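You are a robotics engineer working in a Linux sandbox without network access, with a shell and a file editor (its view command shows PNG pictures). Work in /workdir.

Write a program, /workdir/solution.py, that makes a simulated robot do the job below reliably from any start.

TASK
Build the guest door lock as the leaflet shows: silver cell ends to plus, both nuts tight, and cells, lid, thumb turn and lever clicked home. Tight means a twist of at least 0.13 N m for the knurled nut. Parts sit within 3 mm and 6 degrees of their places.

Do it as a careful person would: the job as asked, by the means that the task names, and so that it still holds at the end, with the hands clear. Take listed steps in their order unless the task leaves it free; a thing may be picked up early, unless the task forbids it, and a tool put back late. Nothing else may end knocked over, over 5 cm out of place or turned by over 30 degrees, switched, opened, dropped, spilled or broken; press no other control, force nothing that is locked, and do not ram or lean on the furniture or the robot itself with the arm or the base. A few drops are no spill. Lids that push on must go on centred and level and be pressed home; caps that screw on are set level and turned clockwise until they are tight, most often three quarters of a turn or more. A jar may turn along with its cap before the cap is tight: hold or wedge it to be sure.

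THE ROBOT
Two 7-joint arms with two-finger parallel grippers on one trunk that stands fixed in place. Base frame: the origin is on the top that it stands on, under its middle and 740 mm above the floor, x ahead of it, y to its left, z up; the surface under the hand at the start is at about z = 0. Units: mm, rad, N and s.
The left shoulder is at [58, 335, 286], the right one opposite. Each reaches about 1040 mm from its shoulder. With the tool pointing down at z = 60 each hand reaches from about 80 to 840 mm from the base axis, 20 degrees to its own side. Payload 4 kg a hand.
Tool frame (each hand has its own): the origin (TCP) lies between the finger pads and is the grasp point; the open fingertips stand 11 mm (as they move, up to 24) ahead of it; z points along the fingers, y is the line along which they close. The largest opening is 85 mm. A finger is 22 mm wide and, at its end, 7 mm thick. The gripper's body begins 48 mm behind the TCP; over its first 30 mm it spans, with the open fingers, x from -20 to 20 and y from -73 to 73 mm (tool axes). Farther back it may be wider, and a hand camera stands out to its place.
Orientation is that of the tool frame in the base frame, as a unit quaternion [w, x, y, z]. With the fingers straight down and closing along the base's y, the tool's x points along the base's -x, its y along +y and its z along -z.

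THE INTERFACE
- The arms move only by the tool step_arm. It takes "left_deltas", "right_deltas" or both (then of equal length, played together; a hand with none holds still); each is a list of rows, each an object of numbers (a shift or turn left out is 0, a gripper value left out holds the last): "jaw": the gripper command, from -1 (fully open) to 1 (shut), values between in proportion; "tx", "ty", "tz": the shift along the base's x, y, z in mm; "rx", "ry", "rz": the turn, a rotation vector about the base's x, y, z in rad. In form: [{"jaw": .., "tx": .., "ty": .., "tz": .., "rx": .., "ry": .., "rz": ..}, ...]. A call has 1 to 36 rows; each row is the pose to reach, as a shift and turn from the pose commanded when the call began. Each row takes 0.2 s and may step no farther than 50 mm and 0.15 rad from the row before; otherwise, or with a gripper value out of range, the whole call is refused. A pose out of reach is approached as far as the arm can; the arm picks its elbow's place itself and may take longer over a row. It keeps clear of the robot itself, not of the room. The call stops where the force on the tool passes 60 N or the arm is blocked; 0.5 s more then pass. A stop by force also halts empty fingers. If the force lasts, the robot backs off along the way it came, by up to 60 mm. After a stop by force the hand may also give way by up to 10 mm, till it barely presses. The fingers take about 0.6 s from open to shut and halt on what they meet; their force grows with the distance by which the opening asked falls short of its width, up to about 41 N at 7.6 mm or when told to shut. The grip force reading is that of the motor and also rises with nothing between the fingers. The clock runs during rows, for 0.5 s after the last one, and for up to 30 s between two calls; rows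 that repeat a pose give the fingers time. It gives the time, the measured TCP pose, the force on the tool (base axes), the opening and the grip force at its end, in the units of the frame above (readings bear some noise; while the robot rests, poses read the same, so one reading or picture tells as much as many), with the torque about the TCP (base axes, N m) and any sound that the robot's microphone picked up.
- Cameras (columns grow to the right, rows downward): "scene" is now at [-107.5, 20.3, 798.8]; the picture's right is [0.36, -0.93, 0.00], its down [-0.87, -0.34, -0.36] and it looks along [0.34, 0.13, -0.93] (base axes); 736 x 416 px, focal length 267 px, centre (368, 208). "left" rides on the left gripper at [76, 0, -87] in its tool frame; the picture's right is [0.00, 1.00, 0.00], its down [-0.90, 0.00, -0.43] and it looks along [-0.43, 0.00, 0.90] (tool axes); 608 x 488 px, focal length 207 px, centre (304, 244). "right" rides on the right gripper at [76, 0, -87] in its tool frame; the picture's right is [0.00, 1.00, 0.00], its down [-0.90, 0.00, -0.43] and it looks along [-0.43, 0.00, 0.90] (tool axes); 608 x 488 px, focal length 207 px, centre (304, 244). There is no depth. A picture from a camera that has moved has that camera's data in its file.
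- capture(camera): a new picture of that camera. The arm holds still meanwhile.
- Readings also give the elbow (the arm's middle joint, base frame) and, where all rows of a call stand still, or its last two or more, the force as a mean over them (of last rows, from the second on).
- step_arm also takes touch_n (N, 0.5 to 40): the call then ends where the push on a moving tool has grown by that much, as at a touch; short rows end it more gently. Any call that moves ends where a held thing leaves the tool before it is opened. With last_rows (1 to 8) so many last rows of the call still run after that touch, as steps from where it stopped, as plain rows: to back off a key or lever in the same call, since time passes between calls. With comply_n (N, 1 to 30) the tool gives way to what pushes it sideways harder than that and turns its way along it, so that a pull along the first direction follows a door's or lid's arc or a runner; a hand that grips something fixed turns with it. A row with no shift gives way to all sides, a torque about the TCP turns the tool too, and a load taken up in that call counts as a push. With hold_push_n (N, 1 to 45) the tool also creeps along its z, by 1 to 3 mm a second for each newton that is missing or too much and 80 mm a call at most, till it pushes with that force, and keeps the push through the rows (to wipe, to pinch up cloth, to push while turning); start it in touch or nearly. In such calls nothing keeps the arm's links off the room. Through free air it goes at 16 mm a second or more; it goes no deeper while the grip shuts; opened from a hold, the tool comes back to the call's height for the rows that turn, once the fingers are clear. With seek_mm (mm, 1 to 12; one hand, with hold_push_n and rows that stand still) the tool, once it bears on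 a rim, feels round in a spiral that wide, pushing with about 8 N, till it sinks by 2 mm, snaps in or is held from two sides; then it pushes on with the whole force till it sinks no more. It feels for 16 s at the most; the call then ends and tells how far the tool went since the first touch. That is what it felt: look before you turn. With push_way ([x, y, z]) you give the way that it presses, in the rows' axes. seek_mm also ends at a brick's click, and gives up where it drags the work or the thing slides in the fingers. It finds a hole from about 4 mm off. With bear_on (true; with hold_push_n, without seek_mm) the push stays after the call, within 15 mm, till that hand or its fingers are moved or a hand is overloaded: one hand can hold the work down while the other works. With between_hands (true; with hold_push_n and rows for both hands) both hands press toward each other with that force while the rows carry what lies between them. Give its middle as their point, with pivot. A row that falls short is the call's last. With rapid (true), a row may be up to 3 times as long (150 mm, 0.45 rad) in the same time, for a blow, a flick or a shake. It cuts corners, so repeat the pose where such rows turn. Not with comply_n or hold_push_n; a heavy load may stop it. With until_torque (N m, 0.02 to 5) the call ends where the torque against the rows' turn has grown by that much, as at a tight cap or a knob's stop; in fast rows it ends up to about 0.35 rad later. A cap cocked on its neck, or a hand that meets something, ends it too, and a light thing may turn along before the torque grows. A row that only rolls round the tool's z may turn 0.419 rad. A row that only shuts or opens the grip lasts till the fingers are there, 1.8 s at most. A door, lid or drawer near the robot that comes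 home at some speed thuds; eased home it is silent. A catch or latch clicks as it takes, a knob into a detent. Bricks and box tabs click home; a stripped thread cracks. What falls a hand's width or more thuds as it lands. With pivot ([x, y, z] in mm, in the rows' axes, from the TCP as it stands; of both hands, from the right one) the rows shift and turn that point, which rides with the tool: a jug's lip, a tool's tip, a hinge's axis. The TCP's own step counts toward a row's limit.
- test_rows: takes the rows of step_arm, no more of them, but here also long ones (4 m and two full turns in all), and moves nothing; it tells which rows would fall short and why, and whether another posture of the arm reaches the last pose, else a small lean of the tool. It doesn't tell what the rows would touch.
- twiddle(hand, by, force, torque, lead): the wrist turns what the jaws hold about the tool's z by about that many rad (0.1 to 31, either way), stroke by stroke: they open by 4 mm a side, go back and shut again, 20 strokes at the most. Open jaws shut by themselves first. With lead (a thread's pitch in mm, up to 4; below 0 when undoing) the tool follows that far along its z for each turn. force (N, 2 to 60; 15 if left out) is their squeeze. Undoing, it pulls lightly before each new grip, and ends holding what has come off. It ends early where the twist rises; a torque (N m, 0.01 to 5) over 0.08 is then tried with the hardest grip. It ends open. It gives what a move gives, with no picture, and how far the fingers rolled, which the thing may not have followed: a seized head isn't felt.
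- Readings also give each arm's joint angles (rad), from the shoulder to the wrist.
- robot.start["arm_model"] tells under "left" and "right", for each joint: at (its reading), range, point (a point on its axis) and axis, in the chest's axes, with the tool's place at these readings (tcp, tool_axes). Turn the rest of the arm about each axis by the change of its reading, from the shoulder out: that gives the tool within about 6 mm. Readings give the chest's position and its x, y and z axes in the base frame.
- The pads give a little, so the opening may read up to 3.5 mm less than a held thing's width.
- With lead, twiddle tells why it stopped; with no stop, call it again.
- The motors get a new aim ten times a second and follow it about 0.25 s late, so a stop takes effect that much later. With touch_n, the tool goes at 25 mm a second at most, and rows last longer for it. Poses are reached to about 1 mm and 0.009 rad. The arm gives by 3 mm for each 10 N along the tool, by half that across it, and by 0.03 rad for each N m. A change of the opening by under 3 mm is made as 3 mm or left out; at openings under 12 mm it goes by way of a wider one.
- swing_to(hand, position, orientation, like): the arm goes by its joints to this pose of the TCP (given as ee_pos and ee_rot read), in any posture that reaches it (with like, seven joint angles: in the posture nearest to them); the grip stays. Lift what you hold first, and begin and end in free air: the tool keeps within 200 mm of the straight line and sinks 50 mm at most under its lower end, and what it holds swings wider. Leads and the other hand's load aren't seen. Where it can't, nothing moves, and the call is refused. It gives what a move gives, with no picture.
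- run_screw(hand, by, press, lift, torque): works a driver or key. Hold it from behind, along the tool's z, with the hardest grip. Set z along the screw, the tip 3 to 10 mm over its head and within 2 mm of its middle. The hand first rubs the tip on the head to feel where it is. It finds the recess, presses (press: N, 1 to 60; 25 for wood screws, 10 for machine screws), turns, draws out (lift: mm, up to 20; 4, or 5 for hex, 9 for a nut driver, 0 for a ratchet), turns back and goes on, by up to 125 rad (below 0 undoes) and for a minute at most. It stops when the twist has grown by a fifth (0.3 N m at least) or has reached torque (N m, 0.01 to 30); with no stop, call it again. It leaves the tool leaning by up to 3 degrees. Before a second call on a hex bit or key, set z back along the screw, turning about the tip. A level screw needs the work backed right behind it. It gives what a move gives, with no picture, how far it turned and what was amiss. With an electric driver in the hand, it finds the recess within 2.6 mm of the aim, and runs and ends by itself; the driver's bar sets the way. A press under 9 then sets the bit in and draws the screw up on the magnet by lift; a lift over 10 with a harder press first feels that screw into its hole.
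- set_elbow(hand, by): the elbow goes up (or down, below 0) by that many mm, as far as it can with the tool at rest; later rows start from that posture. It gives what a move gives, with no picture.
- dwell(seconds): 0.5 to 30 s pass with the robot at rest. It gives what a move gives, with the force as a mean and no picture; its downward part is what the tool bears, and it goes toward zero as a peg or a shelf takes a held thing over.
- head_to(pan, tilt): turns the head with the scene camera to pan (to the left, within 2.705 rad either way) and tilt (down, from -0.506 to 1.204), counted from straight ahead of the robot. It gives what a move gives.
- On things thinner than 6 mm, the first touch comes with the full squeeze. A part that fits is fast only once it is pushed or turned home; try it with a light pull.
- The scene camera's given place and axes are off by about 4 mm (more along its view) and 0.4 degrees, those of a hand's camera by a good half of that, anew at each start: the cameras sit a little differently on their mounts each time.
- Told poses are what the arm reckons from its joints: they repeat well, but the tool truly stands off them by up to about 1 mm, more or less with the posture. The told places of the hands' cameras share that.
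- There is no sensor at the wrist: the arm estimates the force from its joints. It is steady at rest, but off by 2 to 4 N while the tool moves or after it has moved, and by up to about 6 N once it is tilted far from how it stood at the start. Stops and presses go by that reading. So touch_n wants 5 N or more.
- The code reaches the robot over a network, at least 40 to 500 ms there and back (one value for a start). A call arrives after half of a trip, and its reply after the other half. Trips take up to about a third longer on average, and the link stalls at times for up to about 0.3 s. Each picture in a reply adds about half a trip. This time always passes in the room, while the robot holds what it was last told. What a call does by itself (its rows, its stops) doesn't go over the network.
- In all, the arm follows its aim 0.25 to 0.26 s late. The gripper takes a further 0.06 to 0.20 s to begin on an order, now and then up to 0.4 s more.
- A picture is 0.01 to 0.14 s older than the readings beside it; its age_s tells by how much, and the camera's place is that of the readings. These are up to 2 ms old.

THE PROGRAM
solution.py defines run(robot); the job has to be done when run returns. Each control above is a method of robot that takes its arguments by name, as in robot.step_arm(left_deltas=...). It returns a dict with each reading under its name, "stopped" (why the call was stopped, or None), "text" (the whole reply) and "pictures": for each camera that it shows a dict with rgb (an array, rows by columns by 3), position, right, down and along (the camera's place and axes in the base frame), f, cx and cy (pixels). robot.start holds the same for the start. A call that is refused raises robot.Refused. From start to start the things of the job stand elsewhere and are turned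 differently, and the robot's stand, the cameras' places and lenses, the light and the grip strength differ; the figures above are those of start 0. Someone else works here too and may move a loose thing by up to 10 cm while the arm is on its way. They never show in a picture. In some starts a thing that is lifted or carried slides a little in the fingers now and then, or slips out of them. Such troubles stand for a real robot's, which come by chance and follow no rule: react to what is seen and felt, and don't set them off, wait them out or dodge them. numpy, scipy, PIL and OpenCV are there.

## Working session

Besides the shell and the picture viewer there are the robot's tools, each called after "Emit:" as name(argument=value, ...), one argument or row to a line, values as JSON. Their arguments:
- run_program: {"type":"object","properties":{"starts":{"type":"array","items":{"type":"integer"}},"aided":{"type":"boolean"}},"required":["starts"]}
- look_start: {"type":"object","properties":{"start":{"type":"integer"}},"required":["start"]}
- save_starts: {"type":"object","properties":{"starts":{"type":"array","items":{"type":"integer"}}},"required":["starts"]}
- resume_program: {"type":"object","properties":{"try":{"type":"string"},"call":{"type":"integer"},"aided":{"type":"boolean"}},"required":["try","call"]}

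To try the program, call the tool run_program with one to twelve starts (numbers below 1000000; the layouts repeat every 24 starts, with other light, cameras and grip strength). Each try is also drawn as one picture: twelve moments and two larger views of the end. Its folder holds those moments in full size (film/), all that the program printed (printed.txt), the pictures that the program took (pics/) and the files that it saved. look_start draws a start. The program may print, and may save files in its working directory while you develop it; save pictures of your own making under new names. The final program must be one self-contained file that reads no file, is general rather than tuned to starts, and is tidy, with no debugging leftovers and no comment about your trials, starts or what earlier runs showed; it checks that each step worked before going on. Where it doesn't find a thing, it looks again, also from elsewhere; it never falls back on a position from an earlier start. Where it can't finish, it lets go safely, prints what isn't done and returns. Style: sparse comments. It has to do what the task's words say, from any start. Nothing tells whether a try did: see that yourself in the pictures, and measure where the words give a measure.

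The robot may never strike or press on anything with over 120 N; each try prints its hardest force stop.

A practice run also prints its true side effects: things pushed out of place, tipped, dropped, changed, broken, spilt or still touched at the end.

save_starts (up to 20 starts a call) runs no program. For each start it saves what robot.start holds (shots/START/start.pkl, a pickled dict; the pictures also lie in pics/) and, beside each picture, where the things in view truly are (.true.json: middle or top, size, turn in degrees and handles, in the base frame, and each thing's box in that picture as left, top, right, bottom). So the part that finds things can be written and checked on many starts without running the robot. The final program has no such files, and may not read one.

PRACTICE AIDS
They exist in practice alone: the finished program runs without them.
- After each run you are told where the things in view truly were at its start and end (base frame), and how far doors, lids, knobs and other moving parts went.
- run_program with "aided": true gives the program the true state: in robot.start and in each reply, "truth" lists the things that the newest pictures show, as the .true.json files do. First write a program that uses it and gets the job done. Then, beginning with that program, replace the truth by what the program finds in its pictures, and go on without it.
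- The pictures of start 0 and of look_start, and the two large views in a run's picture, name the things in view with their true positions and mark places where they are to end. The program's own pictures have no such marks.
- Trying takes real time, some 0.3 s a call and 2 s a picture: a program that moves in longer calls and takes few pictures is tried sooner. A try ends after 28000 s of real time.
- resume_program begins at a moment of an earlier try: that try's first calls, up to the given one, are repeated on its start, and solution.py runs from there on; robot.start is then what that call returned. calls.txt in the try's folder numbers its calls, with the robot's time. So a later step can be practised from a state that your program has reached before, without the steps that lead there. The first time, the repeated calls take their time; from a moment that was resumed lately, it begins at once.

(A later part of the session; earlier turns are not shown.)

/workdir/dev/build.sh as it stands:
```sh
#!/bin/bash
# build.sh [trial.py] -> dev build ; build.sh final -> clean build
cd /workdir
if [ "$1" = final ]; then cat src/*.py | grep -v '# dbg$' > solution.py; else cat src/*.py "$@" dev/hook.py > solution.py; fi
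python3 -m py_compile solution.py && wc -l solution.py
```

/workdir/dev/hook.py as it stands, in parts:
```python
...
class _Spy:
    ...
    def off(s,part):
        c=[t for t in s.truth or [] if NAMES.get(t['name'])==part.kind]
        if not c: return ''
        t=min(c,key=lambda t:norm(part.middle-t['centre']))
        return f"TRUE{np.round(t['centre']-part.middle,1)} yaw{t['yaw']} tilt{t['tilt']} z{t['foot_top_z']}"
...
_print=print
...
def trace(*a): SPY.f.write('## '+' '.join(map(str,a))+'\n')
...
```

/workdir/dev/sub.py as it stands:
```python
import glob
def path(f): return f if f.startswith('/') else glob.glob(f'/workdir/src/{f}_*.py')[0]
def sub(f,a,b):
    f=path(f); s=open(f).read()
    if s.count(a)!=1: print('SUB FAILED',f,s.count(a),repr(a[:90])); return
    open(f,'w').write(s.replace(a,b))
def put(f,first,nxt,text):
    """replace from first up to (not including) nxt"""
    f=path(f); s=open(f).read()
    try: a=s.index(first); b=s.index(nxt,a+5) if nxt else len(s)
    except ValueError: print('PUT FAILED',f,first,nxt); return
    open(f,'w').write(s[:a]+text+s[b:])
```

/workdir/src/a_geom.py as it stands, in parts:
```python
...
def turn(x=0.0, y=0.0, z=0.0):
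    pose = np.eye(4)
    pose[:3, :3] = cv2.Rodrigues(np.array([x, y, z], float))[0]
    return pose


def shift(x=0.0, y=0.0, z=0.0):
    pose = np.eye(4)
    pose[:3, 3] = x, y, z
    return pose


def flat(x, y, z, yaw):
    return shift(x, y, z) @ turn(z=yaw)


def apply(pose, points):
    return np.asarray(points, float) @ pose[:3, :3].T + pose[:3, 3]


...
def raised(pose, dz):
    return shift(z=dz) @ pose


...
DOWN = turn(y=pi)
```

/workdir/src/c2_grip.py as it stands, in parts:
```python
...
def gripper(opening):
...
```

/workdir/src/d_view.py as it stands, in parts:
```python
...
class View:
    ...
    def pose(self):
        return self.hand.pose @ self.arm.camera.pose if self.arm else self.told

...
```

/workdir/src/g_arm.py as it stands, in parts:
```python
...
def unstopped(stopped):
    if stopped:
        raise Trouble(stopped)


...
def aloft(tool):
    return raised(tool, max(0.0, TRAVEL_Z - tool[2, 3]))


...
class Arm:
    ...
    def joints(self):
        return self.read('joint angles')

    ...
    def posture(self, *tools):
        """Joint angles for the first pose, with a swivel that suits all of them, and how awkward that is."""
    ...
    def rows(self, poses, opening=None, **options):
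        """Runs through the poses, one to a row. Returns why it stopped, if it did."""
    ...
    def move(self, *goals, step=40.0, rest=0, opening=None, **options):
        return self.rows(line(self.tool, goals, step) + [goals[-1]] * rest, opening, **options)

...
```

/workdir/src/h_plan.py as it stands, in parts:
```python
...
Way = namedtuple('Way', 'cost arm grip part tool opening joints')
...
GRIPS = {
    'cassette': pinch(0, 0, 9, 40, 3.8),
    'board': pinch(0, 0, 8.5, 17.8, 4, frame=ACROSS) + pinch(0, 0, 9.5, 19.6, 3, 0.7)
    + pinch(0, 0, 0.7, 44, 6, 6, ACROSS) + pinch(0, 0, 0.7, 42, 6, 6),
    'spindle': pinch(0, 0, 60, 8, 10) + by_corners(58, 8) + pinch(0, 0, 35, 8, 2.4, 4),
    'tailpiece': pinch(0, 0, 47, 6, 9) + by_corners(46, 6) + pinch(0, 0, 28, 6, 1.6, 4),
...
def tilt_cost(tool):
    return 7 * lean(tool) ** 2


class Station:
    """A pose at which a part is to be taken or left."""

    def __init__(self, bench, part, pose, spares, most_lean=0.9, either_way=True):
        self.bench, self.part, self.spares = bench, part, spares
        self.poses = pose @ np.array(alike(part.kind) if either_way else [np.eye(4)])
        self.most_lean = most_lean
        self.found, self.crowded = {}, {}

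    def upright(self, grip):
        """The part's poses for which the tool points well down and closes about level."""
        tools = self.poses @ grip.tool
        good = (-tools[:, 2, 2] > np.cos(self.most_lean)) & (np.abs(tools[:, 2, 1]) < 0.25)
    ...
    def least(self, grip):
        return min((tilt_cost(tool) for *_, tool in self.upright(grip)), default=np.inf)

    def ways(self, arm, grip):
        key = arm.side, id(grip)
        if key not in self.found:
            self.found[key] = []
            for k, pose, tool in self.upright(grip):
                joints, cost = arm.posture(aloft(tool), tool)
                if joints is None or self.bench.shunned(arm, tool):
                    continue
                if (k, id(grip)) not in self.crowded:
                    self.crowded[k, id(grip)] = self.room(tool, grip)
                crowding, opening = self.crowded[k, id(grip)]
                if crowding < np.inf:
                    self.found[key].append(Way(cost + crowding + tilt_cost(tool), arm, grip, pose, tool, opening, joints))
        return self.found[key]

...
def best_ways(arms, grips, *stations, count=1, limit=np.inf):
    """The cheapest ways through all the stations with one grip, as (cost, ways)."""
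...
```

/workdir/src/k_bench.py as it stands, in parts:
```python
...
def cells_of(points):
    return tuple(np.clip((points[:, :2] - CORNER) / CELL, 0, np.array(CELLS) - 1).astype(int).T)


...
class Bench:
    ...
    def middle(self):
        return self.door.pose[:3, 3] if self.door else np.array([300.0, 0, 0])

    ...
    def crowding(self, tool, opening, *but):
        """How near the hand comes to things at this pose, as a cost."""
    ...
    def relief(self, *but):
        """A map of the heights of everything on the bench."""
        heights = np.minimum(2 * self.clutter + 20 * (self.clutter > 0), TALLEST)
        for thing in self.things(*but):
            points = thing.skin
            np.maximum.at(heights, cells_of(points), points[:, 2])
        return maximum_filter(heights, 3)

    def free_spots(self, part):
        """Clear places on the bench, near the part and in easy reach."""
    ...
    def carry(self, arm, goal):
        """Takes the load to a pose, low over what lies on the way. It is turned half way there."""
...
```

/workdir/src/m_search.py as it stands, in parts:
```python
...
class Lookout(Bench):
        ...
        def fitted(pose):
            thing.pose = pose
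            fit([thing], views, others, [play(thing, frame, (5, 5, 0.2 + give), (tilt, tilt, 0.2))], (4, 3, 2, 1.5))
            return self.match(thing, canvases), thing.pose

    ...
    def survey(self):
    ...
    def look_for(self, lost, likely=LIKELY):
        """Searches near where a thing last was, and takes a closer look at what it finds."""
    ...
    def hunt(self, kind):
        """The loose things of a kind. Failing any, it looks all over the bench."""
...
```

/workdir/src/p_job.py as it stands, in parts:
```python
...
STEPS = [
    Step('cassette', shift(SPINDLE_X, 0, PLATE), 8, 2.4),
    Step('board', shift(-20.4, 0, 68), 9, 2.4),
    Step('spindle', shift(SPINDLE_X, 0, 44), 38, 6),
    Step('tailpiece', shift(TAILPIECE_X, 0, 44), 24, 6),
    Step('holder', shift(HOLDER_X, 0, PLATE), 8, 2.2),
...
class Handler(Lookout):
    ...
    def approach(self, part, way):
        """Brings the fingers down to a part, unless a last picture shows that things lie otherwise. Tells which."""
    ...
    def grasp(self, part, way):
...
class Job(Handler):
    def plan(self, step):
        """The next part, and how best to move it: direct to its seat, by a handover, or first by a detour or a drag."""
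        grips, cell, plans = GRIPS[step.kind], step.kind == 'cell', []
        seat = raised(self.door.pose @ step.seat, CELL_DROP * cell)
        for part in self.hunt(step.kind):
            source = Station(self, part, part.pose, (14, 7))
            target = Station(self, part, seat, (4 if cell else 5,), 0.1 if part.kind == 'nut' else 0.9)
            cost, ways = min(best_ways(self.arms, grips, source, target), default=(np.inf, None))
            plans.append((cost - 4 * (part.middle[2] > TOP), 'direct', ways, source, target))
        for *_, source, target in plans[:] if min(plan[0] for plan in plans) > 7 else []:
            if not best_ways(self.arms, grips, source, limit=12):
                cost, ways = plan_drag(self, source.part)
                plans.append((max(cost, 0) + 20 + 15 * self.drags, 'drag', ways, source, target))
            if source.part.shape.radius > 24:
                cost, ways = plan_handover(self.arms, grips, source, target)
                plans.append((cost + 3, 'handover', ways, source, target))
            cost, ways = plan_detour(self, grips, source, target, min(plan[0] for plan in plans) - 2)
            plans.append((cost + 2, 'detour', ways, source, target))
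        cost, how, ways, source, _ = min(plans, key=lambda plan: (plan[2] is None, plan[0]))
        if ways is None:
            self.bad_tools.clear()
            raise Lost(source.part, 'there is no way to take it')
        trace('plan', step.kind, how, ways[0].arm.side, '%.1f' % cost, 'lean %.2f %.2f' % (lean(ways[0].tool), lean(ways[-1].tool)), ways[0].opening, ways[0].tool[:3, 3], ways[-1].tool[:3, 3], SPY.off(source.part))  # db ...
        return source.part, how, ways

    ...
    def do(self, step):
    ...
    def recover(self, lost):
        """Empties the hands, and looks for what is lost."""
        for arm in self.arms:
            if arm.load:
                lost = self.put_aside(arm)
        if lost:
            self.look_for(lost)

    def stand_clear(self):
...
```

```bash
cd /workdir/dev; export OMP_NUM_THREADS=1; python - <<'EOF'
from sub import *
sub('h',"""                    self.found[key].append(Way(cost + crowding + tilt_cost(tool), arm, grip, pose, tool, opening, joints))
""","""                    cost += crowding + tilt_cost(tool) + self.wind_back * max(0, arm.sign * joints[6] + 1)
                    self.found[key].append(Way(cost, arm, grip, pose, tool, opening, joints))
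""")
sub('h','''    """A pose at which a part is to be taken or left."""

    def __init__(self, bench, part, pose, spares, most_lean=0.9, either_way=True):
''','''    """A pose at which a part is to be taken or left. With wind_back, the wrist should have room to screw it down."""

    def __init__(self, bench, part, pose, spares, most_lean=0.9, either_way=True, wind_back=False):
''')
sub('h',"        self.most_lean = most_lean\n","        self.most_lean, self.wind_back = most_lean, wind_back\n")
sub('p',"grips, cell, plans = GRIPS[step.kind], step.kind == 'cell', []","grips, cell, nut, plans = GRIPS[step.kind], step.kind == 'cell', step.kind == 'nut', []")
sub('p',"0.1 if part.kind == 'nut' else 0.9)","0.1 if nut else 0.9, wind_back=nut)")
EOF
sed -n 50,70p t4.py
cat > t5.py <<'EOF'

def upset(job, kind, rng, over):
    part=job.hunt(kind)[0]
    angle=rng.choice([1.0,1.5,2.15,2.15])
    for _ in range(3):
        source=Station(job,part,part.pose,(14,7))
        want=max(0,angle-1.35)
        G=[g for g in GRIPS[kind] if g.cost<3.1 and source.least(g)<99 and source.least(g)>7*(want-0.1)**2*(want>0.1)-1e-6]
        ways=best_ways(job.arms,G,source,count=30) or best_ways(job.arms,GRIPS[kind],source,count=30)
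        opts=[]
        spots=job.free_spots(part)
        for c,(w,) in ways[:12]:
            for _ in range(40):
                xy=apply(job.door.pose,(rng.uniform(-150,150),rng.uniform(-35,35),0))[:2] if over else spots[rng.integers(6)]
                for ph in np.linspace(-1.35,1.35,19):
                    held=turn(y=ph)@DOWN@inv(w.grip.tool)
                    rot=np.arccos(np.clip(held[2,:3]@w.part[2,:3],-1,1))
                    opts.append((abs(rot-angle)+0.01*rng.random()+0.01*c,w,xy,ph,rng.uniform(-pi,pi)))
        H=job.relief(part); pick=None
        for _,w,xy,ph,yaw in sorted(opts,key=lambda o:o[0])[:1500]:
            tool=flat(0,0,0,yaw)@turn(y=ph)@DOWN
            tool=shift(*xy-apply(tool@inv(w.grip.tool),part.shape.middle)[:2],0)@tool
            P=apply(tool,np.vstack([gripper(85.).skin,apply(inv(w.grip.tool),part.shape.skin)]))
            low=apply(tool@inv(w.grip.tool),part.shape.skin)[:,2].min()
            tool=raised(tool,max((maximum_filter(H,5)[cells_of(P)]-P[:,2]).max()+10,-low+rng.uniform(20,60)))
            if tool[2,3]<230 and w.arm.posture(aloft(tool),tool)[1]<4 and job.crowding(tool,85,part)<1: pick=w,tool; break
        if not pick: trace('UPSET none'); return
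        w,tool=pick
        if job.approach(part,w): job.grasp(part,w); break
    else: return
    job.carry(w.arm,tool)
    w.arm.load=None; w.arm.rows([w.arm.tool]*6,85)
    trace('UPSET',kind,'over' if over else '','rot %.2f'%np.arccos(np.clip(part.pose[2,:3]@w.part[2,:3],-1,1)),part.middle)
    unstopped(w.arm.move(raised(w.arm.tool,40)))
    job.look_for(part)

class Ready(BaseException): pass
def trial(robot):
    globals()['CAP']=2300
    job = Job(robot); globals()['JOB']=job
    rng=np.random.default_rng(int(robot.start['pictures']['scene']['rgb'].sum()))
    res=[]
    job.survey()
    for k in (4,5,6,9): job.do(STEPS[k])
    nuts=sorted(job.hunt('nut'),key=lambda t:abs(norm(t.middle[:2])-400))
    for t in nuts[1:]: job.loose.remove(t); job.fitted.append(t)
    plan=job.plan
    def my(step):
        part,how,ways=plan(step)
        if how=='direct' and part.middle[2]<30: raise Ready(SPY.off(part))
        return part,how,ways
    job.plan=my
    for n in range(4):
        if SPY.last['time']>1500: break
        t0=SPY.last['time']
        try:
            job.bad_tools=[]
            try: upset(job,'nut',rng,n%2==1)
            except Trouble as e: trace('UPSET trouble',e); job.recover(getattr(e,'part',None))
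            job.do(STEPS[11]); res.append('fitted'); break
        except Ready as e: trace('READY',e); res.append('%s/%.0f'%(str(e).split('tilt')[-1].split()[:1],SPY.last['time']-t0))
        except Trouble as e: trace('FAIL',e); res.append('FAIL'); break
    _print(*res)
    job.stand_clear()
EOF
./build.sh dev/t5.py
```

```text
                try: upset(job,step.kind,rng)
                except Trouble as t:
                    trace('UPSET trouble',t)
                    with contextlib.suppress(Trouble): job.recover(getattr(t,'part',None))
            try:
                job.do(step)
                if k in chosen: res.append(step.kind[:5]+'+')
            except Trouble as t:
                trace('FAILED',step.kind,t); res.append(step.kind[:5]+('-' if k in chosen else '!'))
                with contextlib.suppress(Trouble): job.recover(None)
        print('The lock',*res)
    except Trouble as t: print('Stopped',t)
    finally: job.stand_clear()
ATTEMPTS=7
2275 solution.py
```

Emit:
run_program(
  starts=[240,241,242,243,244,245,246,247],
  aided=true,
)

```text
start 240: the program ran to its end; ended at 1121 s after 330 calls; force stops 0; side effects: none; picture: runs/028_start240/film.png
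truly, at the start (base frame, mm): spring cassette middle [413.0, 304.0, 7.0], turned 92.0 degrees; lock circuit board middle [112.0, 153.0, 7.0], turned 43.0 degrees; square spindle middle [477.0, 405.0, 41.0], turned -93.0 degrees; brass tailpiece middle [474.0, 355.0, 34.0], turned -93.0 degrees; cell holder middle [216.0, 415.0, 7.0], turned 88.0 degrees; lock cover middle [484.0, 9.0, 13.0], turned 59.0 degrees; lock cell middle [279.0, 596.0, 7.0], turned 92.0 degrees; lock cell middle [381.0, 404.0, 7.0], turned -149.0 degrees; lock cell middle [147.0, 290.0, 7.0], turned 30.0 degrees; lock cell middle [231.0, 278.0, 7.0], turned -139.0 degrees; knurled nut middle [596.0, -234.0, 7.0], turned 86.0 degrees; battery lid middle [308.0, -367.0, 13.0], turned -104.0 degrees; thumb turn middle [370.0, -205.0, 11.0], turned 7.0 degrees; door lever middle [115.0, -152.0, 11.0], turned -108.0 degrees; cell rest middle [340.0, 485.0, 5.0], turned -90.0 degrees; spindle block middle [474.0, 355.0, 13.0], turned -93.0 degrees
truly, at the end (base frame, mm): spring cassette middle [413.0, 304.0, 7.0], turned 92.0 degrees; lock circuit board middle [112.0, 153.0, 7.0], turned 43.0 degrees; square spindle middle [477.0, 405.0, 41.0], turned -93.0 degrees; cell holder middle [295.0, -40.0, 72.0], turned -90.0 degrees; lock cover middle [295.0, 114.0, 74.0], turned -90.0 degrees; lock cell middle [307.0, -16.0, 76.0], turned -90.0 degrees; lock cell middle [284.0, -16.0, 76.0], turned -90.0 degrees; lock cell middle [147.0, 290.0, 7.0], turned 30.0 degrees; lock cell middle [231.0, 278.0, 7.0], turned -139.0 degrees; knurled nut middle [274.0, -149.0, 7.0], turned 15.0 degrees; knurled nut middle [295.0, 34.0, 94.0], turned 47.0 degrees; battery lid middle [308.0, -367.0, 13.0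], turned -104.0 degrees; thumb turn middle [370.0, -205.0, 11.0], turned 7.0 degrees; door lever middle [115.0, -152.0, 11.0], turned -108.0 degrees
['0']/302 fitted
real 1274 s, cpu 194 s, 306 MB

start 241: the program ran to its end; ended at 1081 s after 326 calls; force stops 0; side effects: none; picture: runs/028_start241/film.png
truly, at the start (base frame, mm): spring cassette middle [523.0, 439.0, 7.0], turned 115.0 degrees; lock circuit board middle [365.0, 254.0, 7.0], turned -96.0 degrees; square spindle middle [499.0, 260.0, 41.0], turned -70.0 degrees; brass tailpiece middle [516.0, 213.0, 34.0], turned -70.0 degrees; cell holder middle [244.0, 294.0, 7.0], turned 29.0 degrees; lock cover middle [385.0, -369.0, 13.0], turned 69.0 degrees; lock cell middle [148.0, 446.0, 7.0], turned 13.0 degrees; lock cell middle [335.0, 475.0, 7.0], turned -3.0 degrees; lock cell middle [322.0, 152.0, 7.0], turned 18.0 degrees; lock cell middle [366.0, 331.0, 7.0], turned 101.0 degrees; knurled nut middle [133.0, -299.0, 7.0], turned 158.0 degrees; knurled nut middle [358.0, -540.0, 7.0], turned 118.0 degrees; battery lid middle [258.0, -543.0, 13.0], turned 111.0 degrees; thumb turn middle [421.0, -187.0, 11.0], turned 164.0 degrees; door lever middle [497.0, 37.0, 11.0], turned 71.0 degrees; cell rest middle [333.0, 433.0, 5.0], turned -109.0 degrees
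truly, at the end (base frame, mm): spring cassette middle [523.0, 439.0, 7.0], turned 115.0 degrees; lock circuit board middle [365.0, 254.0, 7.0], turned -96.0 degrees; square spindle middle [499.0, 260.0, 41.0], turned -70.0 degrees; cell holder middle [295.0, -140.0, 72.0], turned -90.0 degrees; lock cover middle [295.0, 13.0, 74.0], turned -90.0 degrees; lock cell middle [284.0, -116.0, 76.0], turned -90.0 degrees; lock cell middle [322.0, 152.0, 7.0], turned 18.0 degrees; lock cell middle [307.0, -116.0, 76.0], turned -90.0 degrees; knurled nut middle [295.0, -66.0, 94.0], turned -105.0 degrees; knurled nut middle [358.0, -540.0, 7.0], turned 118.0 degrees; battery lid middle [258.0, -543.0, 13.0], turned 111.0 degrees; thumb turn middle [421.0, -187.0, 11.0], turned 164.0 degrees; door lever middle [497.0, 37.0, 11.0], turned 71.0 degrees
['0']/194 fitted
real 1292 s, cpu 183 s, 302 MB

start 242: the program ran to its end; ended at 1140 s after 416 calls; force stops 0; side effects: none; picture: runs/028_start242/film.png
truly, at the start (base frame, mm): spring cassette middle [101.0, 26.0, 7.0], turned 34.0 degrees; lock circuit board middle [422.0, -364.0, 7.0], turned 130.0 degrees; square spindle middle [475.0, -24.0, 41.0], turned -73.0 degrees; brass tailpiece middle [490.0, -72.0, 34.0], turned -73.0 degrees; cell holder middle [250.0, -129.0, 7.0], turned 4.0 degrees; lock cover middle [360.0, -614.0, 13.0], turned -10.0 degrees; lock cell middle [518.0, 77.0, 7.0], turned -29.0 degrees; lock cell middle [479.0, -271.0, 7.0], turned 60.0 degrees; lock cell middle [387.0, -45.0, 7.0], turned -69.0 degrees; lock cell middle [466.0, 142.0, 7.0], turned -60.0 degrees; knurled nut middle [578.0, -660.0, 7.0], turned 123.0 degrees; knurled nut middle [263.0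, -702.0, 7.0], turned 75.0 degrees; battery lid middle [221.0, -834.0, 13.0], turned 142.0 degrees; thumb turn middle [434.0, -719.0, 11.0], turned 86.0 degrees; door lever middle [121.0, -537.0, 11.0], turned -73.0 degrees; lever rest middle [495.0, -600.0, 20.0], turned -180.0 degrees
truly, at the end (base frame, mm): spring cassette middle [101.0, 26.0, 7.0], turned 34.0 degrees; lock circuit board middle [422.0, -364.0, 7.0], turned 130.0 degrees; square spindle middle [475.0, -24.0, 41.0], turned -73.0 degrees; cell holder middle [295.0, -440.0, 72.0], turned -90.0 degrees; lock cover middle [295.0, -286.0, 74.0], turned -90.0 degrees; lock cell middle [306.0, -415.0, 76.0], turned -89.0 degrees; lock cell middle [479.0, -271.0, 7.0], turned 60.0 degrees; lock cell middle [387.0, -45.0, 7.0], turned -69.0 degrees; lock cell middle [283.0, -415.0, 76.0], turned -90.0 degrees; knurled nut middle [578.0, -660.0, 7.0], turned 123.0 degrees; knurled nut middle [295.0, -404.0, 86.0], turned -177.0 degrees; battery lid middle [221.0, -834.0, 13.0], turned 142.0 degrees; thumb turn middle [434.0, -719.0, 11.0], turned 86.0 degrees
['0']/165 FAIL
real 1420 s, cpu 318 s, 303 MB

start 243: the program ran to its end; ended at 2146 s after 690 calls; force stops 0; side effects: none; picture: runs/028_start243/film.png
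truly, at the start (base frame, mm): spring cassette middle [240.0, 318.0, 7.0], turned -74.0 degrees; lock circuit board middle [483.0, 406.0, 7.0], turned 127.0 degrees; square spindle middle [492.0, 289.0, 41.0], turned -83.0 degrees; brass tailpiece middle [499.0, 239.0, 34.0], turned -83.0 degrees; cell holder middle [180.0, 50.0, 7.0], turned -55.0 degrees; lock cover middle [492.0, -5.0, 13.0], turned 85.0 degrees; lock cell middle [359.0, 177.0, 7.0], turned 162.0 degrees; lock cell middle [227.0, 448.0, 7.0], turned -34.0 degrees; lock cell middle [293.0, 210.0, 7.0], turned -121.0 degrees; lock cell middle [423.0, 204.0, 7.0], turned -79.0 degrees; knurled nut middle [430.0, -553.0, 7.0], turned 45.0 degrees; battery lid middle [118.0, -173.0, 13.0], turned 116.0 degrees; thumb turn middle [384.0, -497.0, 11.0], turned -145.0 degrees; door lever middle [412.0, -292.0, 18.0], turned 107.0 degrees; cell rest middle [340.0, 385.0, 5.0], turned -90.0 degrees; spindle block middle [499.0, 239.0, 13.0], turned -83.0 degrees
truly, at the end (base frame, mm): spring cassette middle [240.0, 318.0, 7.0], turned -74.0 degrees; lock circuit board middle [480.0, 402.0, 7.0], turned 127.0 degrees; square spindle middle [492.0, 289.0, 41.0], turned -83.0 degrees; brass tailpiece middle [499.0, 239.0, 34.0], turned -83.0 degrees; cell holder middle [295.0, -140.0, 72.0], turned -90.0 degrees; lock cover middle [295.0, 14.0, 74.0], turned -90.0 degrees; lock cell middle [359.0, 177.0, 7.0], turned 162.0 degrees; lock cell middle [227.0, 448.0, 7.0], turned -34.0 degrees; lock cell middle [284.0, -116.0, 76.0], turned -90.0 degrees; lock cell middle [307.0, -116.0, 76.0], turned -90.0 degrees; knurled nut middle [430.0, -553.0, 7.0], turned 45.0 degrees; knurled nut middle [355.0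, -76.0, 69.0], turned 46.0 degrees; battery lid middle [118.0, -173.0, 13.0], turned 116.0 degrees; thumb turn middle [384.0, -497.0, 11.0], turned -145.0 degrees; door lever middle [412.0, -292.0, 18.0], turned 107.0 degrees
['90']/96 FAIL
real 2284 s, cpu 562 s, 354 MB

start 244: the program ran to its end; ended at 1583 s after 502 calls; force stops 0; side effects: none; picture: runs/028_start244/film.png
truly, at the start (base frame, mm): spring cassette middle [366.0, 36.0, 7.0], turned 160.0 degrees; lock circuit board middle [234.0, 216.0, 7.0], turned -11.0 degrees; square spindle middle [416.0, 288.0, 41.0], turned -88.0 degrees; brass tailpiece middle [418.0, 238.0, 34.0], turned -88.0 degrees; cell holder middle [251.0, 308.0, 7.0], turned 178.0 degrees; lock cover middle [311.0, -232.0, 13.0], turned 0.0 degrees; lock cell middle [505.0, 471.0, 7.0], turned 67.0 degrees; lock cell middle [340.0, 250.0, 7.0], turned 87.0 degrees; lock cell middle [155.0, 392.0, 7.0], turned -142.0 degrees; lock cell middle [233.0, 482.0, 16.0], turned 52.0 degrees; knurled nut middle [359.0, -287.0, 7.0], turned -101.0 degrees; knurled nut middle [184.0, -408.0, 7.0], turned 83.0 degrees; battery lid middle [264.0, -368.0, 13.0], turned -114.0 degrees; thumb turn middle [320.0, -484.0, 11.0], turned -37.0 degrees; door lever middle [457.0, -298.0, 18.0], turned -170.0 degrees; leaflet middle [615.0, 72.0, 133.0], turned -103.0 degrees
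truly, at the end (base frame, mm): spring cassette middle [366.0, 36.0, 7.0], turned 160.0 degrees; lock circuit board middle [234.0, 216.0, 7.0], turned -11.0 degrees; square spindle middle [416.0, 288.0, 41.0], turned -88.0 degrees; brass tailpiece middle [418.0, 238.0, 34.0], turned -88.0 degrees; cell holder middle [245.0, -90.0, 72.0], turned -90.0 degrees; lock cover middle [245.0, 63.0, 74.0], turned -90.0 degrees; lock cell middle [234.0, -66.0, 76.0], turned -90.0 degrees; lock cell middle [257.0, -66.0, 76.0], turned -90.0 degrees; lock cell middle [155.0, 392.0, 7.0], turned -142.0 degrees; lock cell middle [233.0, 482.0, 16.0], turned 52.0 degrees; knurled nut middle [359.0, -287.0, 7.0], turned -101.0 degrees; knurled nut middle [404.0, -161.0, 7.0], turned -36.0 degrees; battery lid middle [264.0, -368.0, 13.0], turned -114.0 degrees; thumb turn middle [320.0, -485.0, 11.0], turned -43.0 degrees; door lever middle [457.0, -298.0, 18.0], turned -170.0 degrees
['0']/298 ['0']/493 ['0']/344
real 1830 s, cpu 387 s, 289 MB

start 245: the program ran to its end; ended at 1798 s after 470 calls; force stops 0; side effects: none; picture: runs/028_start245/film.png
truly, at the start (base frame, mm): spring cassette middle [312.0, 87.0, 7.0], turned -97.0 degrees; lock circuit board middle [399.0, -124.0, 7.0], turned 106.0 degrees; square spindle middle [401.0, 188.0, 41.0], turned -84.0 degrees; brass tailpiece middle [407.0, 139.0, 34.0], turned -84.0 degrees; cell holder middle [53.0, 176.0, 7.0], turned -85.0 degrees; lock cover middle [299.0, -471.0, 13.0], turned 0.0 degrees; lock cell middle [303.0, 221.0, 16.0], turned 132.0 degrees; lock cell middle [473.0, 295.0, 7.0], turned 165.0 degrees; lock cell middle [166.0, 222.0, 7.0], turned 9.0 degrees; lock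 cell middle [381.0, 321.0, 7.0], turned -70.0 degrees; knurled nut middle [552.0, -526.0, 7.0], turned 116.0 degrees; knurled nut middle [357.0, -339.0, 7.0], turned 47.0 degrees; battery lid middle [227.0, -598.0, 13.0], turned -5.0 degrees; thumb turn middle [415.0, -602.0, 11.0], turned 111.0 degrees; door lever middle [470.0, -237.0, 11.0], turned -58.0 degrees; spindle block middle [407.0, 139.0, 13.0], turned -84.0 degrees
truly, at the end (base frame, mm): spring cassette middle [312.0, 87.0, 7.0], turned -97.0 degrees; lock circuit board middle [399.0, -124.0, 7.0], turned 106.0 degrees; square spindle middle [401.0, 188.0, 41.0], turned -84.0 degrees; brass tailpiece middle [407.0, 139.0, 34.0], turned -84.0 degrees; cell holder middle [245.0, -290.0, 72.0], turned -90.0 degrees; lock cover middle [245.0, -136.0, 74.0], turned -90.0 degrees; lock cell middle [303.0, 221.0, 16.0], turned 132.0 degrees; lock cell middle [234.0, -266.0, 76.0], turned -90.0 degrees; lock cell middle [166.0, 222.0, 7.0], turned 9.0 degrees; lock cell middle [257.0, -266.0, 76.0], turned -90.0 degrees; knurled nut middle [552.0, -526.0, 7.0], turned 116.0 degrees; knurled nut middle [286.0, -118.0, 68.0], turned -103.0 degrees; battery lid middle [227.0, -598.0, 13.0], turned -5.0 degrees; thumb turn middle [415.0, -602.0, 11.0], turned 111.0 degrees; door lever middle [470.0, -237.0, 11.0], turned -58.0 degrees
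['90']/114 ['0']/265 ['0']/255 FAIL
real 2291 s, cpu 697 s, 286 MB

start 246: the program ran to its end; ended at 919 s after 356 calls; force stops 0; side effects: gl nut0 on the floor; picture: runs/028_start246/film.png
truly, at the start (base frame, mm): spring cassette middle [483.0, 170.0, 7.0], turned 175.0 degrees; lock circuit board middle [206.0, 188.0, 7.0], turned -110.0 degrees; square spindle middle [529.0, 101.0, 41.0], turned -86.0 degrees; brass tailpiece middle [533.0, 51.0, 34.0], turned -86.0 degrees; cell holder middle [421.0, -187.0, 7.0], turned -14.0 degrees; lock cover middle [292.0, -473.0, 13.0], turned 5.0 degrees; lock cell middle [323.0, -42.0, 7.0], turned -21.0 degrees; lock cell middle [345.0, 195.0, 7.0], turned -11.0 degrees; lock cell middle [333.0, 59.0, 7.0], turned 48.0 degrees; lock cell middle [119.0, 103.0, 7.0], turned -121.0 degrees; knurled nut middle [552.0, -570.0, 7.0], turned 179.0 degrees; knurled nut middle [392.0, -730.0, 7.0], turned 86.0 degrees; battery lid middle [192.0, -704.0, 13.0], turned 29.0 degrees; door lever middle [519.0, -426.0, 16.0], turned -54.0 degrees; spindle block middle [533.0, 51.0, 13.0], turned -86.0 degrees; leaflet middle [691.0, -184.0, 133.0], turned -91.0 degrees
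truly, at the end (base frame, mm): spring cassette middle [483.0, 170.0, 7.0], turned 175.0 degrees; lock circuit board middle [206.0, 188.0, 7.0], turned -110.0 degrees; square spindle middle [529.0, 101.0, 41.0], turned -86.0 degrees; brass tailpiece middle [533.0, 51.0, 34.0], turned -86.0 degrees; cell holder middle [295.0, -340.0, 72.0], turned -90.0 degrees; lock cover middle [295.0, -186.0, 74.0], turned -90.0 degrees; lock cell middle [323.0, -42.0, 7.0], turned -21.0 degrees; lock cell middle [307.0, -316.0, 76.0], turned -91.0 degrees; lock cell middle [333.0, 59.0, 7.0], turned 48.0 degrees; lock cell middle [284.0, -316.0, 76.0], turned -90.0 degrees; knurled nut middle [392.0, -730.0, 7.0], turned 86.0 degrees; battery lid middle [192.0, -704.0, 13.0], turned 29.0 degrees; door lever middle [519.0, -426.0, 16.0], turned -54.0 degrees
FAIL
real 1114 s, cpu 184 s, 352 MB

start 247: the program ran to its end; ended at 2302 s after 845 calls; force stops 0; side effects: none; picture: runs/028_start247/film.png
truly, at the start (base frame, mm): spring cassette middle [238.0, 256.0, 7.0], turned -148.0 degrees; lock circuit board middle [437.0, 79.0, 7.0], turned 108.0 degrees; square spindle middle [408.0, 252.0, 41.0], turned -76.0 degrees; brass tailpiece middle [420.0, 203.0, 34.0], turned -76.0 degrees; cell holder middle [272.0, 152.0, 7.0], turned 52.0 degrees; lock cover middle [297.0, -342.0, 13.0], turned -6.0 degrees; lock cell middle [307.0, 269.0, 7.0], turned -83.0 degrees; lock cell middle [112.0, 121.0, 7.0], turned 169.0 degrees; lock cell middle [311.0, 420.0, 7.0], turned -117.0 degrees; lock cell middle [238.0, 425.0, 7.0], turned 135.0 degrees; knurled nut middle [559.0, -538.0, 7.0], turned 38.0 degrees; knurled nut middle [23.0, -141.0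, 7.0], turned -174.0 degrees; battery lid middle [287.0, -471.0, 13.0], turned 16.0 degrees; door lever middle [352.0, -86.0, 11.0], turned -118.0 degrees; cell rest middle [290.0, 335.0, 5.0], turned -90.0 degrees; spindle block middle [420.0, 203.0, 13.0], turned -76.0 degrees
truly, at the end (base frame, mm): spring cassette middle [238.0, 256.0, 7.0], turned -148.0 degrees; lock circuit board middle [437.0, 79.0, 7.0], turned 108.0 degrees; square spindle middle [408.0, 252.0, 41.0], turned -76.0 degrees; brass tailpiece middle [420.0, 203.0, 34.0], turned -76.0 degrees; cell holder middle [245.0, -190.0, 72.0], turned -90.0 degrees; lock cover middle [245.0, -37.0, 74.0], turned -90.0 degrees; lock cell middle [257.0, -166.0, 76.0], turned -90.0 degrees; lock cell middle [112.0, 121.0, 7.0], turned 169.0 degrees; lock cell middle [234.0, -166.0, 76.0], turned -90.0 degrees; lock cell middle [238.0, 425.0, 7.0], turned 135.0 degrees; knurled nut middle [559.0, -538.0, 7.0], turned 38.0 degrees; battery lid middle [287.0, -471.0, 13.0], turned 16.0 degrees; thumb turn middle [281.0, -617.0, 11.0], turned -147.0 degrees; door lever middle [352.0, -86.0, 11.0], turned -118.0 degrees; lever rest middle [445.0, -350.0, 20.0], turned 180.0 degrees; leaflet middle [638.0, -86.0, 133.0], turned -94.0 degrees
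CAP reached
real 2449 s, cpu 599 s, 278 MB
```

```bash
cd /workdir; for s in 240 241 242 243; do echo "=== $s"; sed -n '/UPSET/,$p' runs/028_start$s/trace.txt | grep '^##' | grep -v -E 'joints|  at |look near' | sed -E 's/^## +//; s/ +/ /g; s/ z\[.*//; s/ yaw-?[0-9.]+//' | cut -c1-150 | head -48; done
```

```text
=== 240
UPSET nut rot 1.05 [ 597.87 -233.51 54.95]
found nut [ 527.33 -269.52 6.76] up [-0. 0. -1.] [0.8 0.69 0.05] TRUE[0.7 0.5 0.2] tilt180
closer nut [ 527.45 -269.35 7.44] up [ 0. 0. -1.] [0.79 0.73 0.05] TRUE[ 0.6 0.3 -0.4] tilt180
plan nut detour right 42.3 lean 0.52 0.79 31.6 [ 534.43 -273.38 29.06] [456.98 13.02 27.28] TRUE[ 0.6 0.3 -0.4] tilt180
confirm nut 0.85 [0.32 0.58 0.04] [-0.2 -0.1 -0.03 0. ] [0.84] TRUE[ 0.7 0.2 -0.5] tilt180
found nut [447.83 24.89 8.44] up [ 1. 0. -0.] [0.71 0.49 0. ] TRUE[-0.8 1.1 -0.4] tilt90
closer nut [447.41 25.49 8.32] up [1. 0. 0.] [0.77 0.46 0.01] TRUE[-0.4 0.5 -0.3] tilt90
plan nut detour right 10.3 lean 0.26 0.79 31.6 [443.46 29.37 27.69] [458.02 16.98 27.28] TRUE[-0.4 0.5 -0.3] tilt90
confirm nut 1.05 [0.72 0.33 0.01] [-0. 0.29 0.28 -0. ] [0.9, 0.26] TRUE[-0.2 0.3 -0.3] tilt90
found nut [448.95 25.89 6.64] up [ 0. -0. 1.] [0.69 0.38 0. ] TRUE[0.1 0.1 0.4] tilt0
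closer nut [449.19 25.64 6.67] up [ 0. -0. 1.] [0.81 0.43 0. ] TRUE[-0.2 0.4 0.3] tilt0
plan nut direct right 1.0 lean 0.00 0.00 31.6 [449.19 25.64 27.08] [294.98 34.15 113.28] TRUE[-0.2 0.4 0.3] tilt0
READY TRUE[-0.2 0.4 0.3] tilt0
confirm nut 1.31 [0.81 0.5 0. ] [-0.13 -0.07 -0.01 -0. ] [1.31, 0.32] TRUE[-0.3 0.5 0.3] tilt0
UPSET nut over rot 1.46 [264.08 -50.71 98.95]
found nut [244.58 -45.86 66.77] up [-0. -0. 1.] [0.54 0.63 0.03] TRUE[ 0.4 -0.1 1.2] tilt0
closer nut [244.7 -45.74 67.23] up [ 0. -0. 1.] [0.42 0.62 0.04] TRUE[ 0.3 -0.3 0.8] tilt0
plan nut direct right -2.0 lean 0.00 0.00 31.6 [244.7 -45.74 87.64] [294.98 34.15 113.28] TRUE[ 0.3 -0.3 0.8] tilt0
confirm nut 1.17 [0.49 0.68 0.01] [ 0.58 0. 0.02 -0. ] [1.16] TRUE[-0.2 0. 0.7] tilt0
in hand [-0.16 0.05 -0.2 -0.04 0. -0. ] [0.46, 0.44] TRUE[-0.9 0.6 0.5] tilt0
heights [5.5 5.5] [ 0.62 -0.41] [ 1.1 -1.5 0.6]
nut False the twist at the wrist rose to the torque asked for 38.291999999999994
=== 241
UPSET nut rot 2.14 [ 351.8 -317.21 77.97]
found nut [ 401.13 -265.14 8.43] up [ 1. -0. 0.] [0.78 0.61 0. ] TRUE[ 0.9 0.1 -0.4] tilt90
closer nut [ 401.39 -265.08 8.36] up [ 1. -0. 0.] [0.78 0.58 0.01] TRUE[ 0.6 0.1 -0.4] tilt90
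plan nut detour right 10.9 lean 0.52 0.52 31.6 [ 406.93 -259.78 29.02] [ 402.5 -397.56 28.83] TRUE[ 0.6 0.1 -0.4] tilt90
confirm nut 1.37 [0.77 0.61 0.01] [-0.03 -0.21 0.43 -0. ] [1.3] TRUE[ 0.1 -0. -0.4] tilt90
found nut [ 402.92 -408.1 6.66] up [-0. -0. 1.] [0.83 0.55 0.01] TRUE[0.1 0.1 0.3] tilt0
closer nut [ 402.99 -407.79 6.51] up [-0. -0. 1.] [0.9 0.58 0.01] TRUE[ 0. -0.2 0.5] tilt0
plan nut direct right 1.0 lean 0.00 0.00 31.6 [ 402.99 -407.79 26.91] [294.83 -66.13 113.52] TRUE[ 0. -0.2 0.5] tilt0
READY TRUE[ 0. -0.2 0.5] tilt0
confirm nut 1.46 [0.83 0.63 0. ] [ 0.14 -0.28 0. -0.03] [1.45] TRUE[ 0.3 -0.2 0.5] tilt0
UPSET nut over rot 2.13 [327.63 -99.2 133.31]
found nut [ 335.94 -121.47 66.81] up [ 0. -0. 1.] [0.42 0.7 0.06] TRUE[1.1 0.5 1.2] tilt0
closer nut [ 336.11 -121.19 67.12] up [-0. -0. 1.] [0.29 0.71 0.08] TRUE[0.9 0.2 0.9] tilt0
plan nut direct right -1.5 lean 0.00 0.00 31.6 [ 336.11 -121.19 87.52] [294.83 -66.13 113.52] TRUE[0.9 0.2 0.9] tilt0
confirm nut 0.76 [0.39 0.42 0.05] [-7.89 -0.46 -0.01 -0.01] [0.88, 0.06] TRUE[8.8 0.7 0.9] tilt0
plan nut direct right -0.5 lean 0.00 0.00 31.6 [ 332.22 -121.69 87.52] [292.83 -62.67 113.52] TRUE[8.8 0.7 0.9] tilt0
confirm nut 0.94 [0.49 0.49 0.04] [-0.22 -0.36 -0.01 -0. ] [0.91, 0.53] TRUE[8.6 0.3 0.9] tilt0
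in hand [ -0.67 0.03 9.76 -0. -27.65 -0. ] [0.08, 0.52] TRUE[-3.7 6.9 9.1] tilt0
in hand [ -0.23 -0.02 -10.39 -0. 20.64 -0. ] [0.45, 0.68] TRUE[-0.2 0.2 0.2] tilt28
in hand [-0.18 0.21 -0.33 -0.04 0.04 0.02] [0.44, 0.51] TRUE[-0.2 0.3 0.4] tilt7
heights [5.11 5.11] [ 0.38 -0.14] [ 0.9 -0.9 2.4]
nut True the twist at the wrist rose to the torque asked for 37.681
=== 242
UPSET nut rot 1.04 [ 344.02 -641.57 56.64]
found nut [ 403.39 -687.14 8.43] up [ 1. 0. -0.] [0.8 0.5 0. ] TRUE[-1.4 -1.9 -0.4] tilt90
closer nut [ 401.95 -689.66 8.32] up [ 1. -0. 0.] [0.85 0.44 0.05] TRUE[ 0.1 0.7 -0.3] tilt90
plan nut detour right 10.9 lean 0.26 0.79 31.6 [ 406.37 -692.99 27.69] [ 358.02 -751.98 27.28] TRUE[ 0.1 0.7 -0.3] tilt90
confirm nut 1.05 [0.71 0.36 0.01] [-0.01 0.73 0.4 -0. ] [1.12] TRUE[-0.5 0.6 -0.3] tilt90
found nut [ 350.32 -759.62 6.65] up [-0. -0. 1.] [0.85 0.43 0. ] TRUE[-0.3 -0.4 0.4] tilt0
closer nut [ 350.46 -759.64 6.58] up [ 0. -0. 1.] [0.88 0.48 0. ] TRUE[-0.5 -0.4 0.4] tilt0
plan nut direct right 1.5 lean 0.00 0.00 31.6 [ 350.46 -759.64 26.98] [ 295.17 -365.84 113.01] TRUE[-0.5 -0.4 0.4] tilt0
READY TRUE[-0.5 -0.4 0.4] tilt0
confirm nut 1.4 [0.83 0.59 0.01] [-0.33 -0.27 -0. 0. ] [1.4] TRUE[-0.5 0.1 0.4] tilt0
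UPSET nut over rot 1.04 [ 301.81 -398.54 103.57]
look all over nut
found nut [ 299. -403.65 88.43] up [ 1. -0. 0.] [0.12 0.69 0.03] TRUE[-4. -0.3 -2.4] tilt91
closer prop [ 494.91 -609.1 23.75] up [0. 0. 1.] [0.29 0.3 0.05] 
found nut [ 408.45 -372.04 8.42] up [1. 0. 0.] [0.22 0.55 0.08] TRUE[-113.5 -32. 77.6] tilt91
closer prop [ 494.91 -609.1 23.75] up [0. 0. 1.] [0.29 0.3 0.05] 
look all over nut
found nut [ 286.89 -404.52 74.44] up [1. 0. 0.] [0.55 0.59 0.05] TRUE[ 8.1 0.5 11.6] tilt91
closer prop [ 494.91 -609.1 23.75] up [0. 0. 1.] [0.29 0.3 0.05] 
look all over nut
found nut [ 410.79 -369.53 8.43] up [ 1. 0. -0.] [0.23 0.5 0.1 ] TRUE[-115.8 -34.5 77.6] tilt91
closer prop [ 494.91 -609.1 23.75] up [0. 0. 1.] [0.29 0.3 0.05] 
FAIL the nut is not to be found
=== 243
UPSET nut rot 2.13 [ 227.38 -567.39 89.64]
found nut [ 233.6 -546.75 8.42] up [1. 0. 0.] [0.8 0.47 0. ] TRUE[-0.6 -1.2 -0.4] tilt90
closer nut [ 234.54 -547.01 6.56] up [ 0. -0. 1.] [0.82 0.39 0. ] TRUE[-1.5 -1. 1.4] tilt90
plan nut direct right 1.2 lean 0.00 0.00 31.6 [ 234.54 -547.01 26.96] [294.84 -66.32 113.47] TRUE[-1.5 -1. 1.4] tilt90
READY TRUE[-1.5 -1. 1.4] tilt90
confirm nut 1.04 [0.59 0.45 0. ] [-0.84 -0.19 0.01 0. ] [1.21] TRUE[-1.3 -0.2 1.4] tilt90
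UPSET nut over rot 2.14 [305.2 -34.06 130.08]
found nut [355.81 -75.95 68.46] up [1. 0. 0.] [0.29 0.53 0.04] TRUE[-0.8 -0.1 0.5] tilt90
closer lever [ 412.39 -292.67 15.86] up [1. 0.06 0.03] [0.92 0.62 0.04] TRUE[-0.4 0.7 2.1] tilt88
look all over nut
found nut [473.52 399.62 10.43] up [ 1. -0. 0.] [0.34 0.55 0.06] TRUE[-118.5 -475.6 58.6] tilt90
closer lever [ 412.39 -292.67 15.86] up [1. 0.06 0.03] [0.92 0.62 0.04] TRUE[-0.4 0.7 2.1] tilt88
found nut [473.08 401.46 10.43] up [ 1. 0. -0.] [0.33 0.48 0.06] TRUE[-118.1 -477.5 58.6] tilt90
closer lever [ 412.39 -292.67 15.86] up [1. 0.06 0.03] [0.92 0.62 0.04] TRUE[-0.4 0.7 2.1] tilt88
look all over nut
found nut [472.19 399.32 10.42] up [1. 0. 0.] [0.34 0.53 0.07] TRUE[-117.2 -475.3 58.6] tilt90
closer lever [ 412.39 -292.67 15.86] up [1. 0.06 0.03] [0.92 0.62 0.04] TRUE[-0.4 0.7 2.1] tilt88
look all over nut
found nut [473.06 399.55 10.43] up [ 1. -0. 0.] [0.37 0.53 0.06] TRUE[ -43.1 -952.6 -3.4] tilt0
closer nut [472.14 399.48 8.43] up [1. 0. 0.] [0.3 0.39 0.05] TRUE[ -42.1 -952.5 -1.4] tilt0
plan nut drag left 20.0 lean 0.00 0.00 0 [464. 390.87 41.26] [434.68 356.72 41.26] TRUE[ -42.1 -952.5 -1.4] tilt0
confirm nut 0.76 [0.43 0.38 0.04] [-0.01 1.65 -0.15 0. ] [0.69] TRUE[ -42.6 -951.4 -1.4] tilt0
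found nut [469.41 397.73 10.42] up [ 1. -0. 0.] [0.46 0.51 0.06] TRUE[ -39.4 -950.7 -3.4] tilt0
closer lever [ 412.39 -292.67 15.86] up [1. 0.06 0.03] [0.92 0.62 0.04] TRUE[-0.4 0.7 2.1] tilt88
look all over nut
found nut [473.06 401.31 10.43] up [ 1. 0. -0.] [0.35 0.49 0.06] TRUE[-118.1 -477.3 58.6] tilt90
closer lever [ 412.39 -292.67 15.86] up [1. 0.06 0.03] [0.92 0.62 0.04] TRUE[-0.4 0.7 2.1] tilt88
found nut [473.77 400.12 10.43] up [ 1. -0. 0.] [0.34 0.47 0.07] TRUE[-118.8 -476.1 58.6] tilt90
closer lever [ 412.39 -292.67 15.86] up [1. 0.06 0.03] [0.92 0.62 0.04] TRUE[-0.4 0.7 2.1] tilt88
look all over nut
found nut [473.06 401.48 10.43] up [ 1. 0. -0.] [0.34 0.46 0.06] TRUE[-118.1 -477.5 58.6] tilt90
closer lever [ 412.39 -292.67 15.86] up [1. 0.06 0.03] [0.92 0.62 0.04] TRUE[-0.4 0.7 2.1] tilt88
look all over nut
found nut [471.34 399.08 10.43] up [ 1. -0. 0.] [0.33 0.49 0.06] TRUE[ -41.3 -952.1 -3.4] tilt0
closer nut [472.96 399.29 8.68] up [ 0. 0. -1.] [0.26 0.32 0.06] TRUE[ -43. -952.3 -1.7] tilt0
plan nut drag left 35.0 lean 0.00 0.00 0 [462.05 391.33 39.73] [430.23 359.51 39.73] TRUE[ -43. -952.3 -1.7] tilt0
confirm nut 0.64 [0.36 0.37 0.09] [0.28 0.11 0. 0. ] [0.83] TRUE[ -43.2 -952.2 -1.7] tilt0
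found nut [469.3 397.38 8.42] up [ 1. 0. -0.] [0.62 0.61 0.08] TRUE[ -39.3 -950.4 -1.4] tilt0
closer nut [469.13 395.81 8.43] up [ 1. -0. 0.] [0.72 0.44 0.07] TRUE[ -39.1 -948.8 -1.4] tilt0
plan nut detour left 16.7 lean 0.26 0.79 31.6 [468.76 395.57 32.51] [551.98 478.02 27.28] TRUE[ -39.1 -948.8 -1.4] tilt0
confirm nut 0.83 [0.37 0.5 0.04] [-0.01 -1.29 8.03 0. ] [0.87] TRUE[ -46.2 -952.6 -1.4] tilt0
plan nut drag left 50.0 lean 0.00 0.00 0 [465.89 393.89 41.27] [429.44 367.51 41.27] TRUE[ -46.2 -952.6 -1.4] tilt0
confirm nut 0.66 [0.31 0.58 0.22] [-0.01 1.35 0.38 -0. ] [1.28] TRUE[ -45.9 -953.6 -1.4] tilt0
plan nut detour left 16.7 lean 0.26 0.79 31.6 [468.2 395.19 32.51] [551.98 478.02 27.28] TRUE[ -38.6 -948.4 -1.4] tilt0
confirm nut 0.92 [0.42 0.54 0.04] [-0. -1.74 8.6 0. ] [0.96] TRUE[ -46.1 -952.5 -1.4] tilt0
plan nut drag left 50.0 lean 0.00 0.00 0 [466.33 393.05 41.27] [432.86 362.98 41.27] TRUE[ -46.1 -952.5 -1.4] tilt0
confirm nut 0.65 [0.3 0.57 0.22] [ 0. 1.25 0.27 -0. ] [1.21] TRUE[ -45.8 -953.3 -1.4] tilt0
plan nut detour left 16.7 lean 0.26 0.79 31.6 [468.86 394.35 32.51] [551.98 446.98 27.28] TRUE[ -39.2 -947.6 -1.4] tilt0
```

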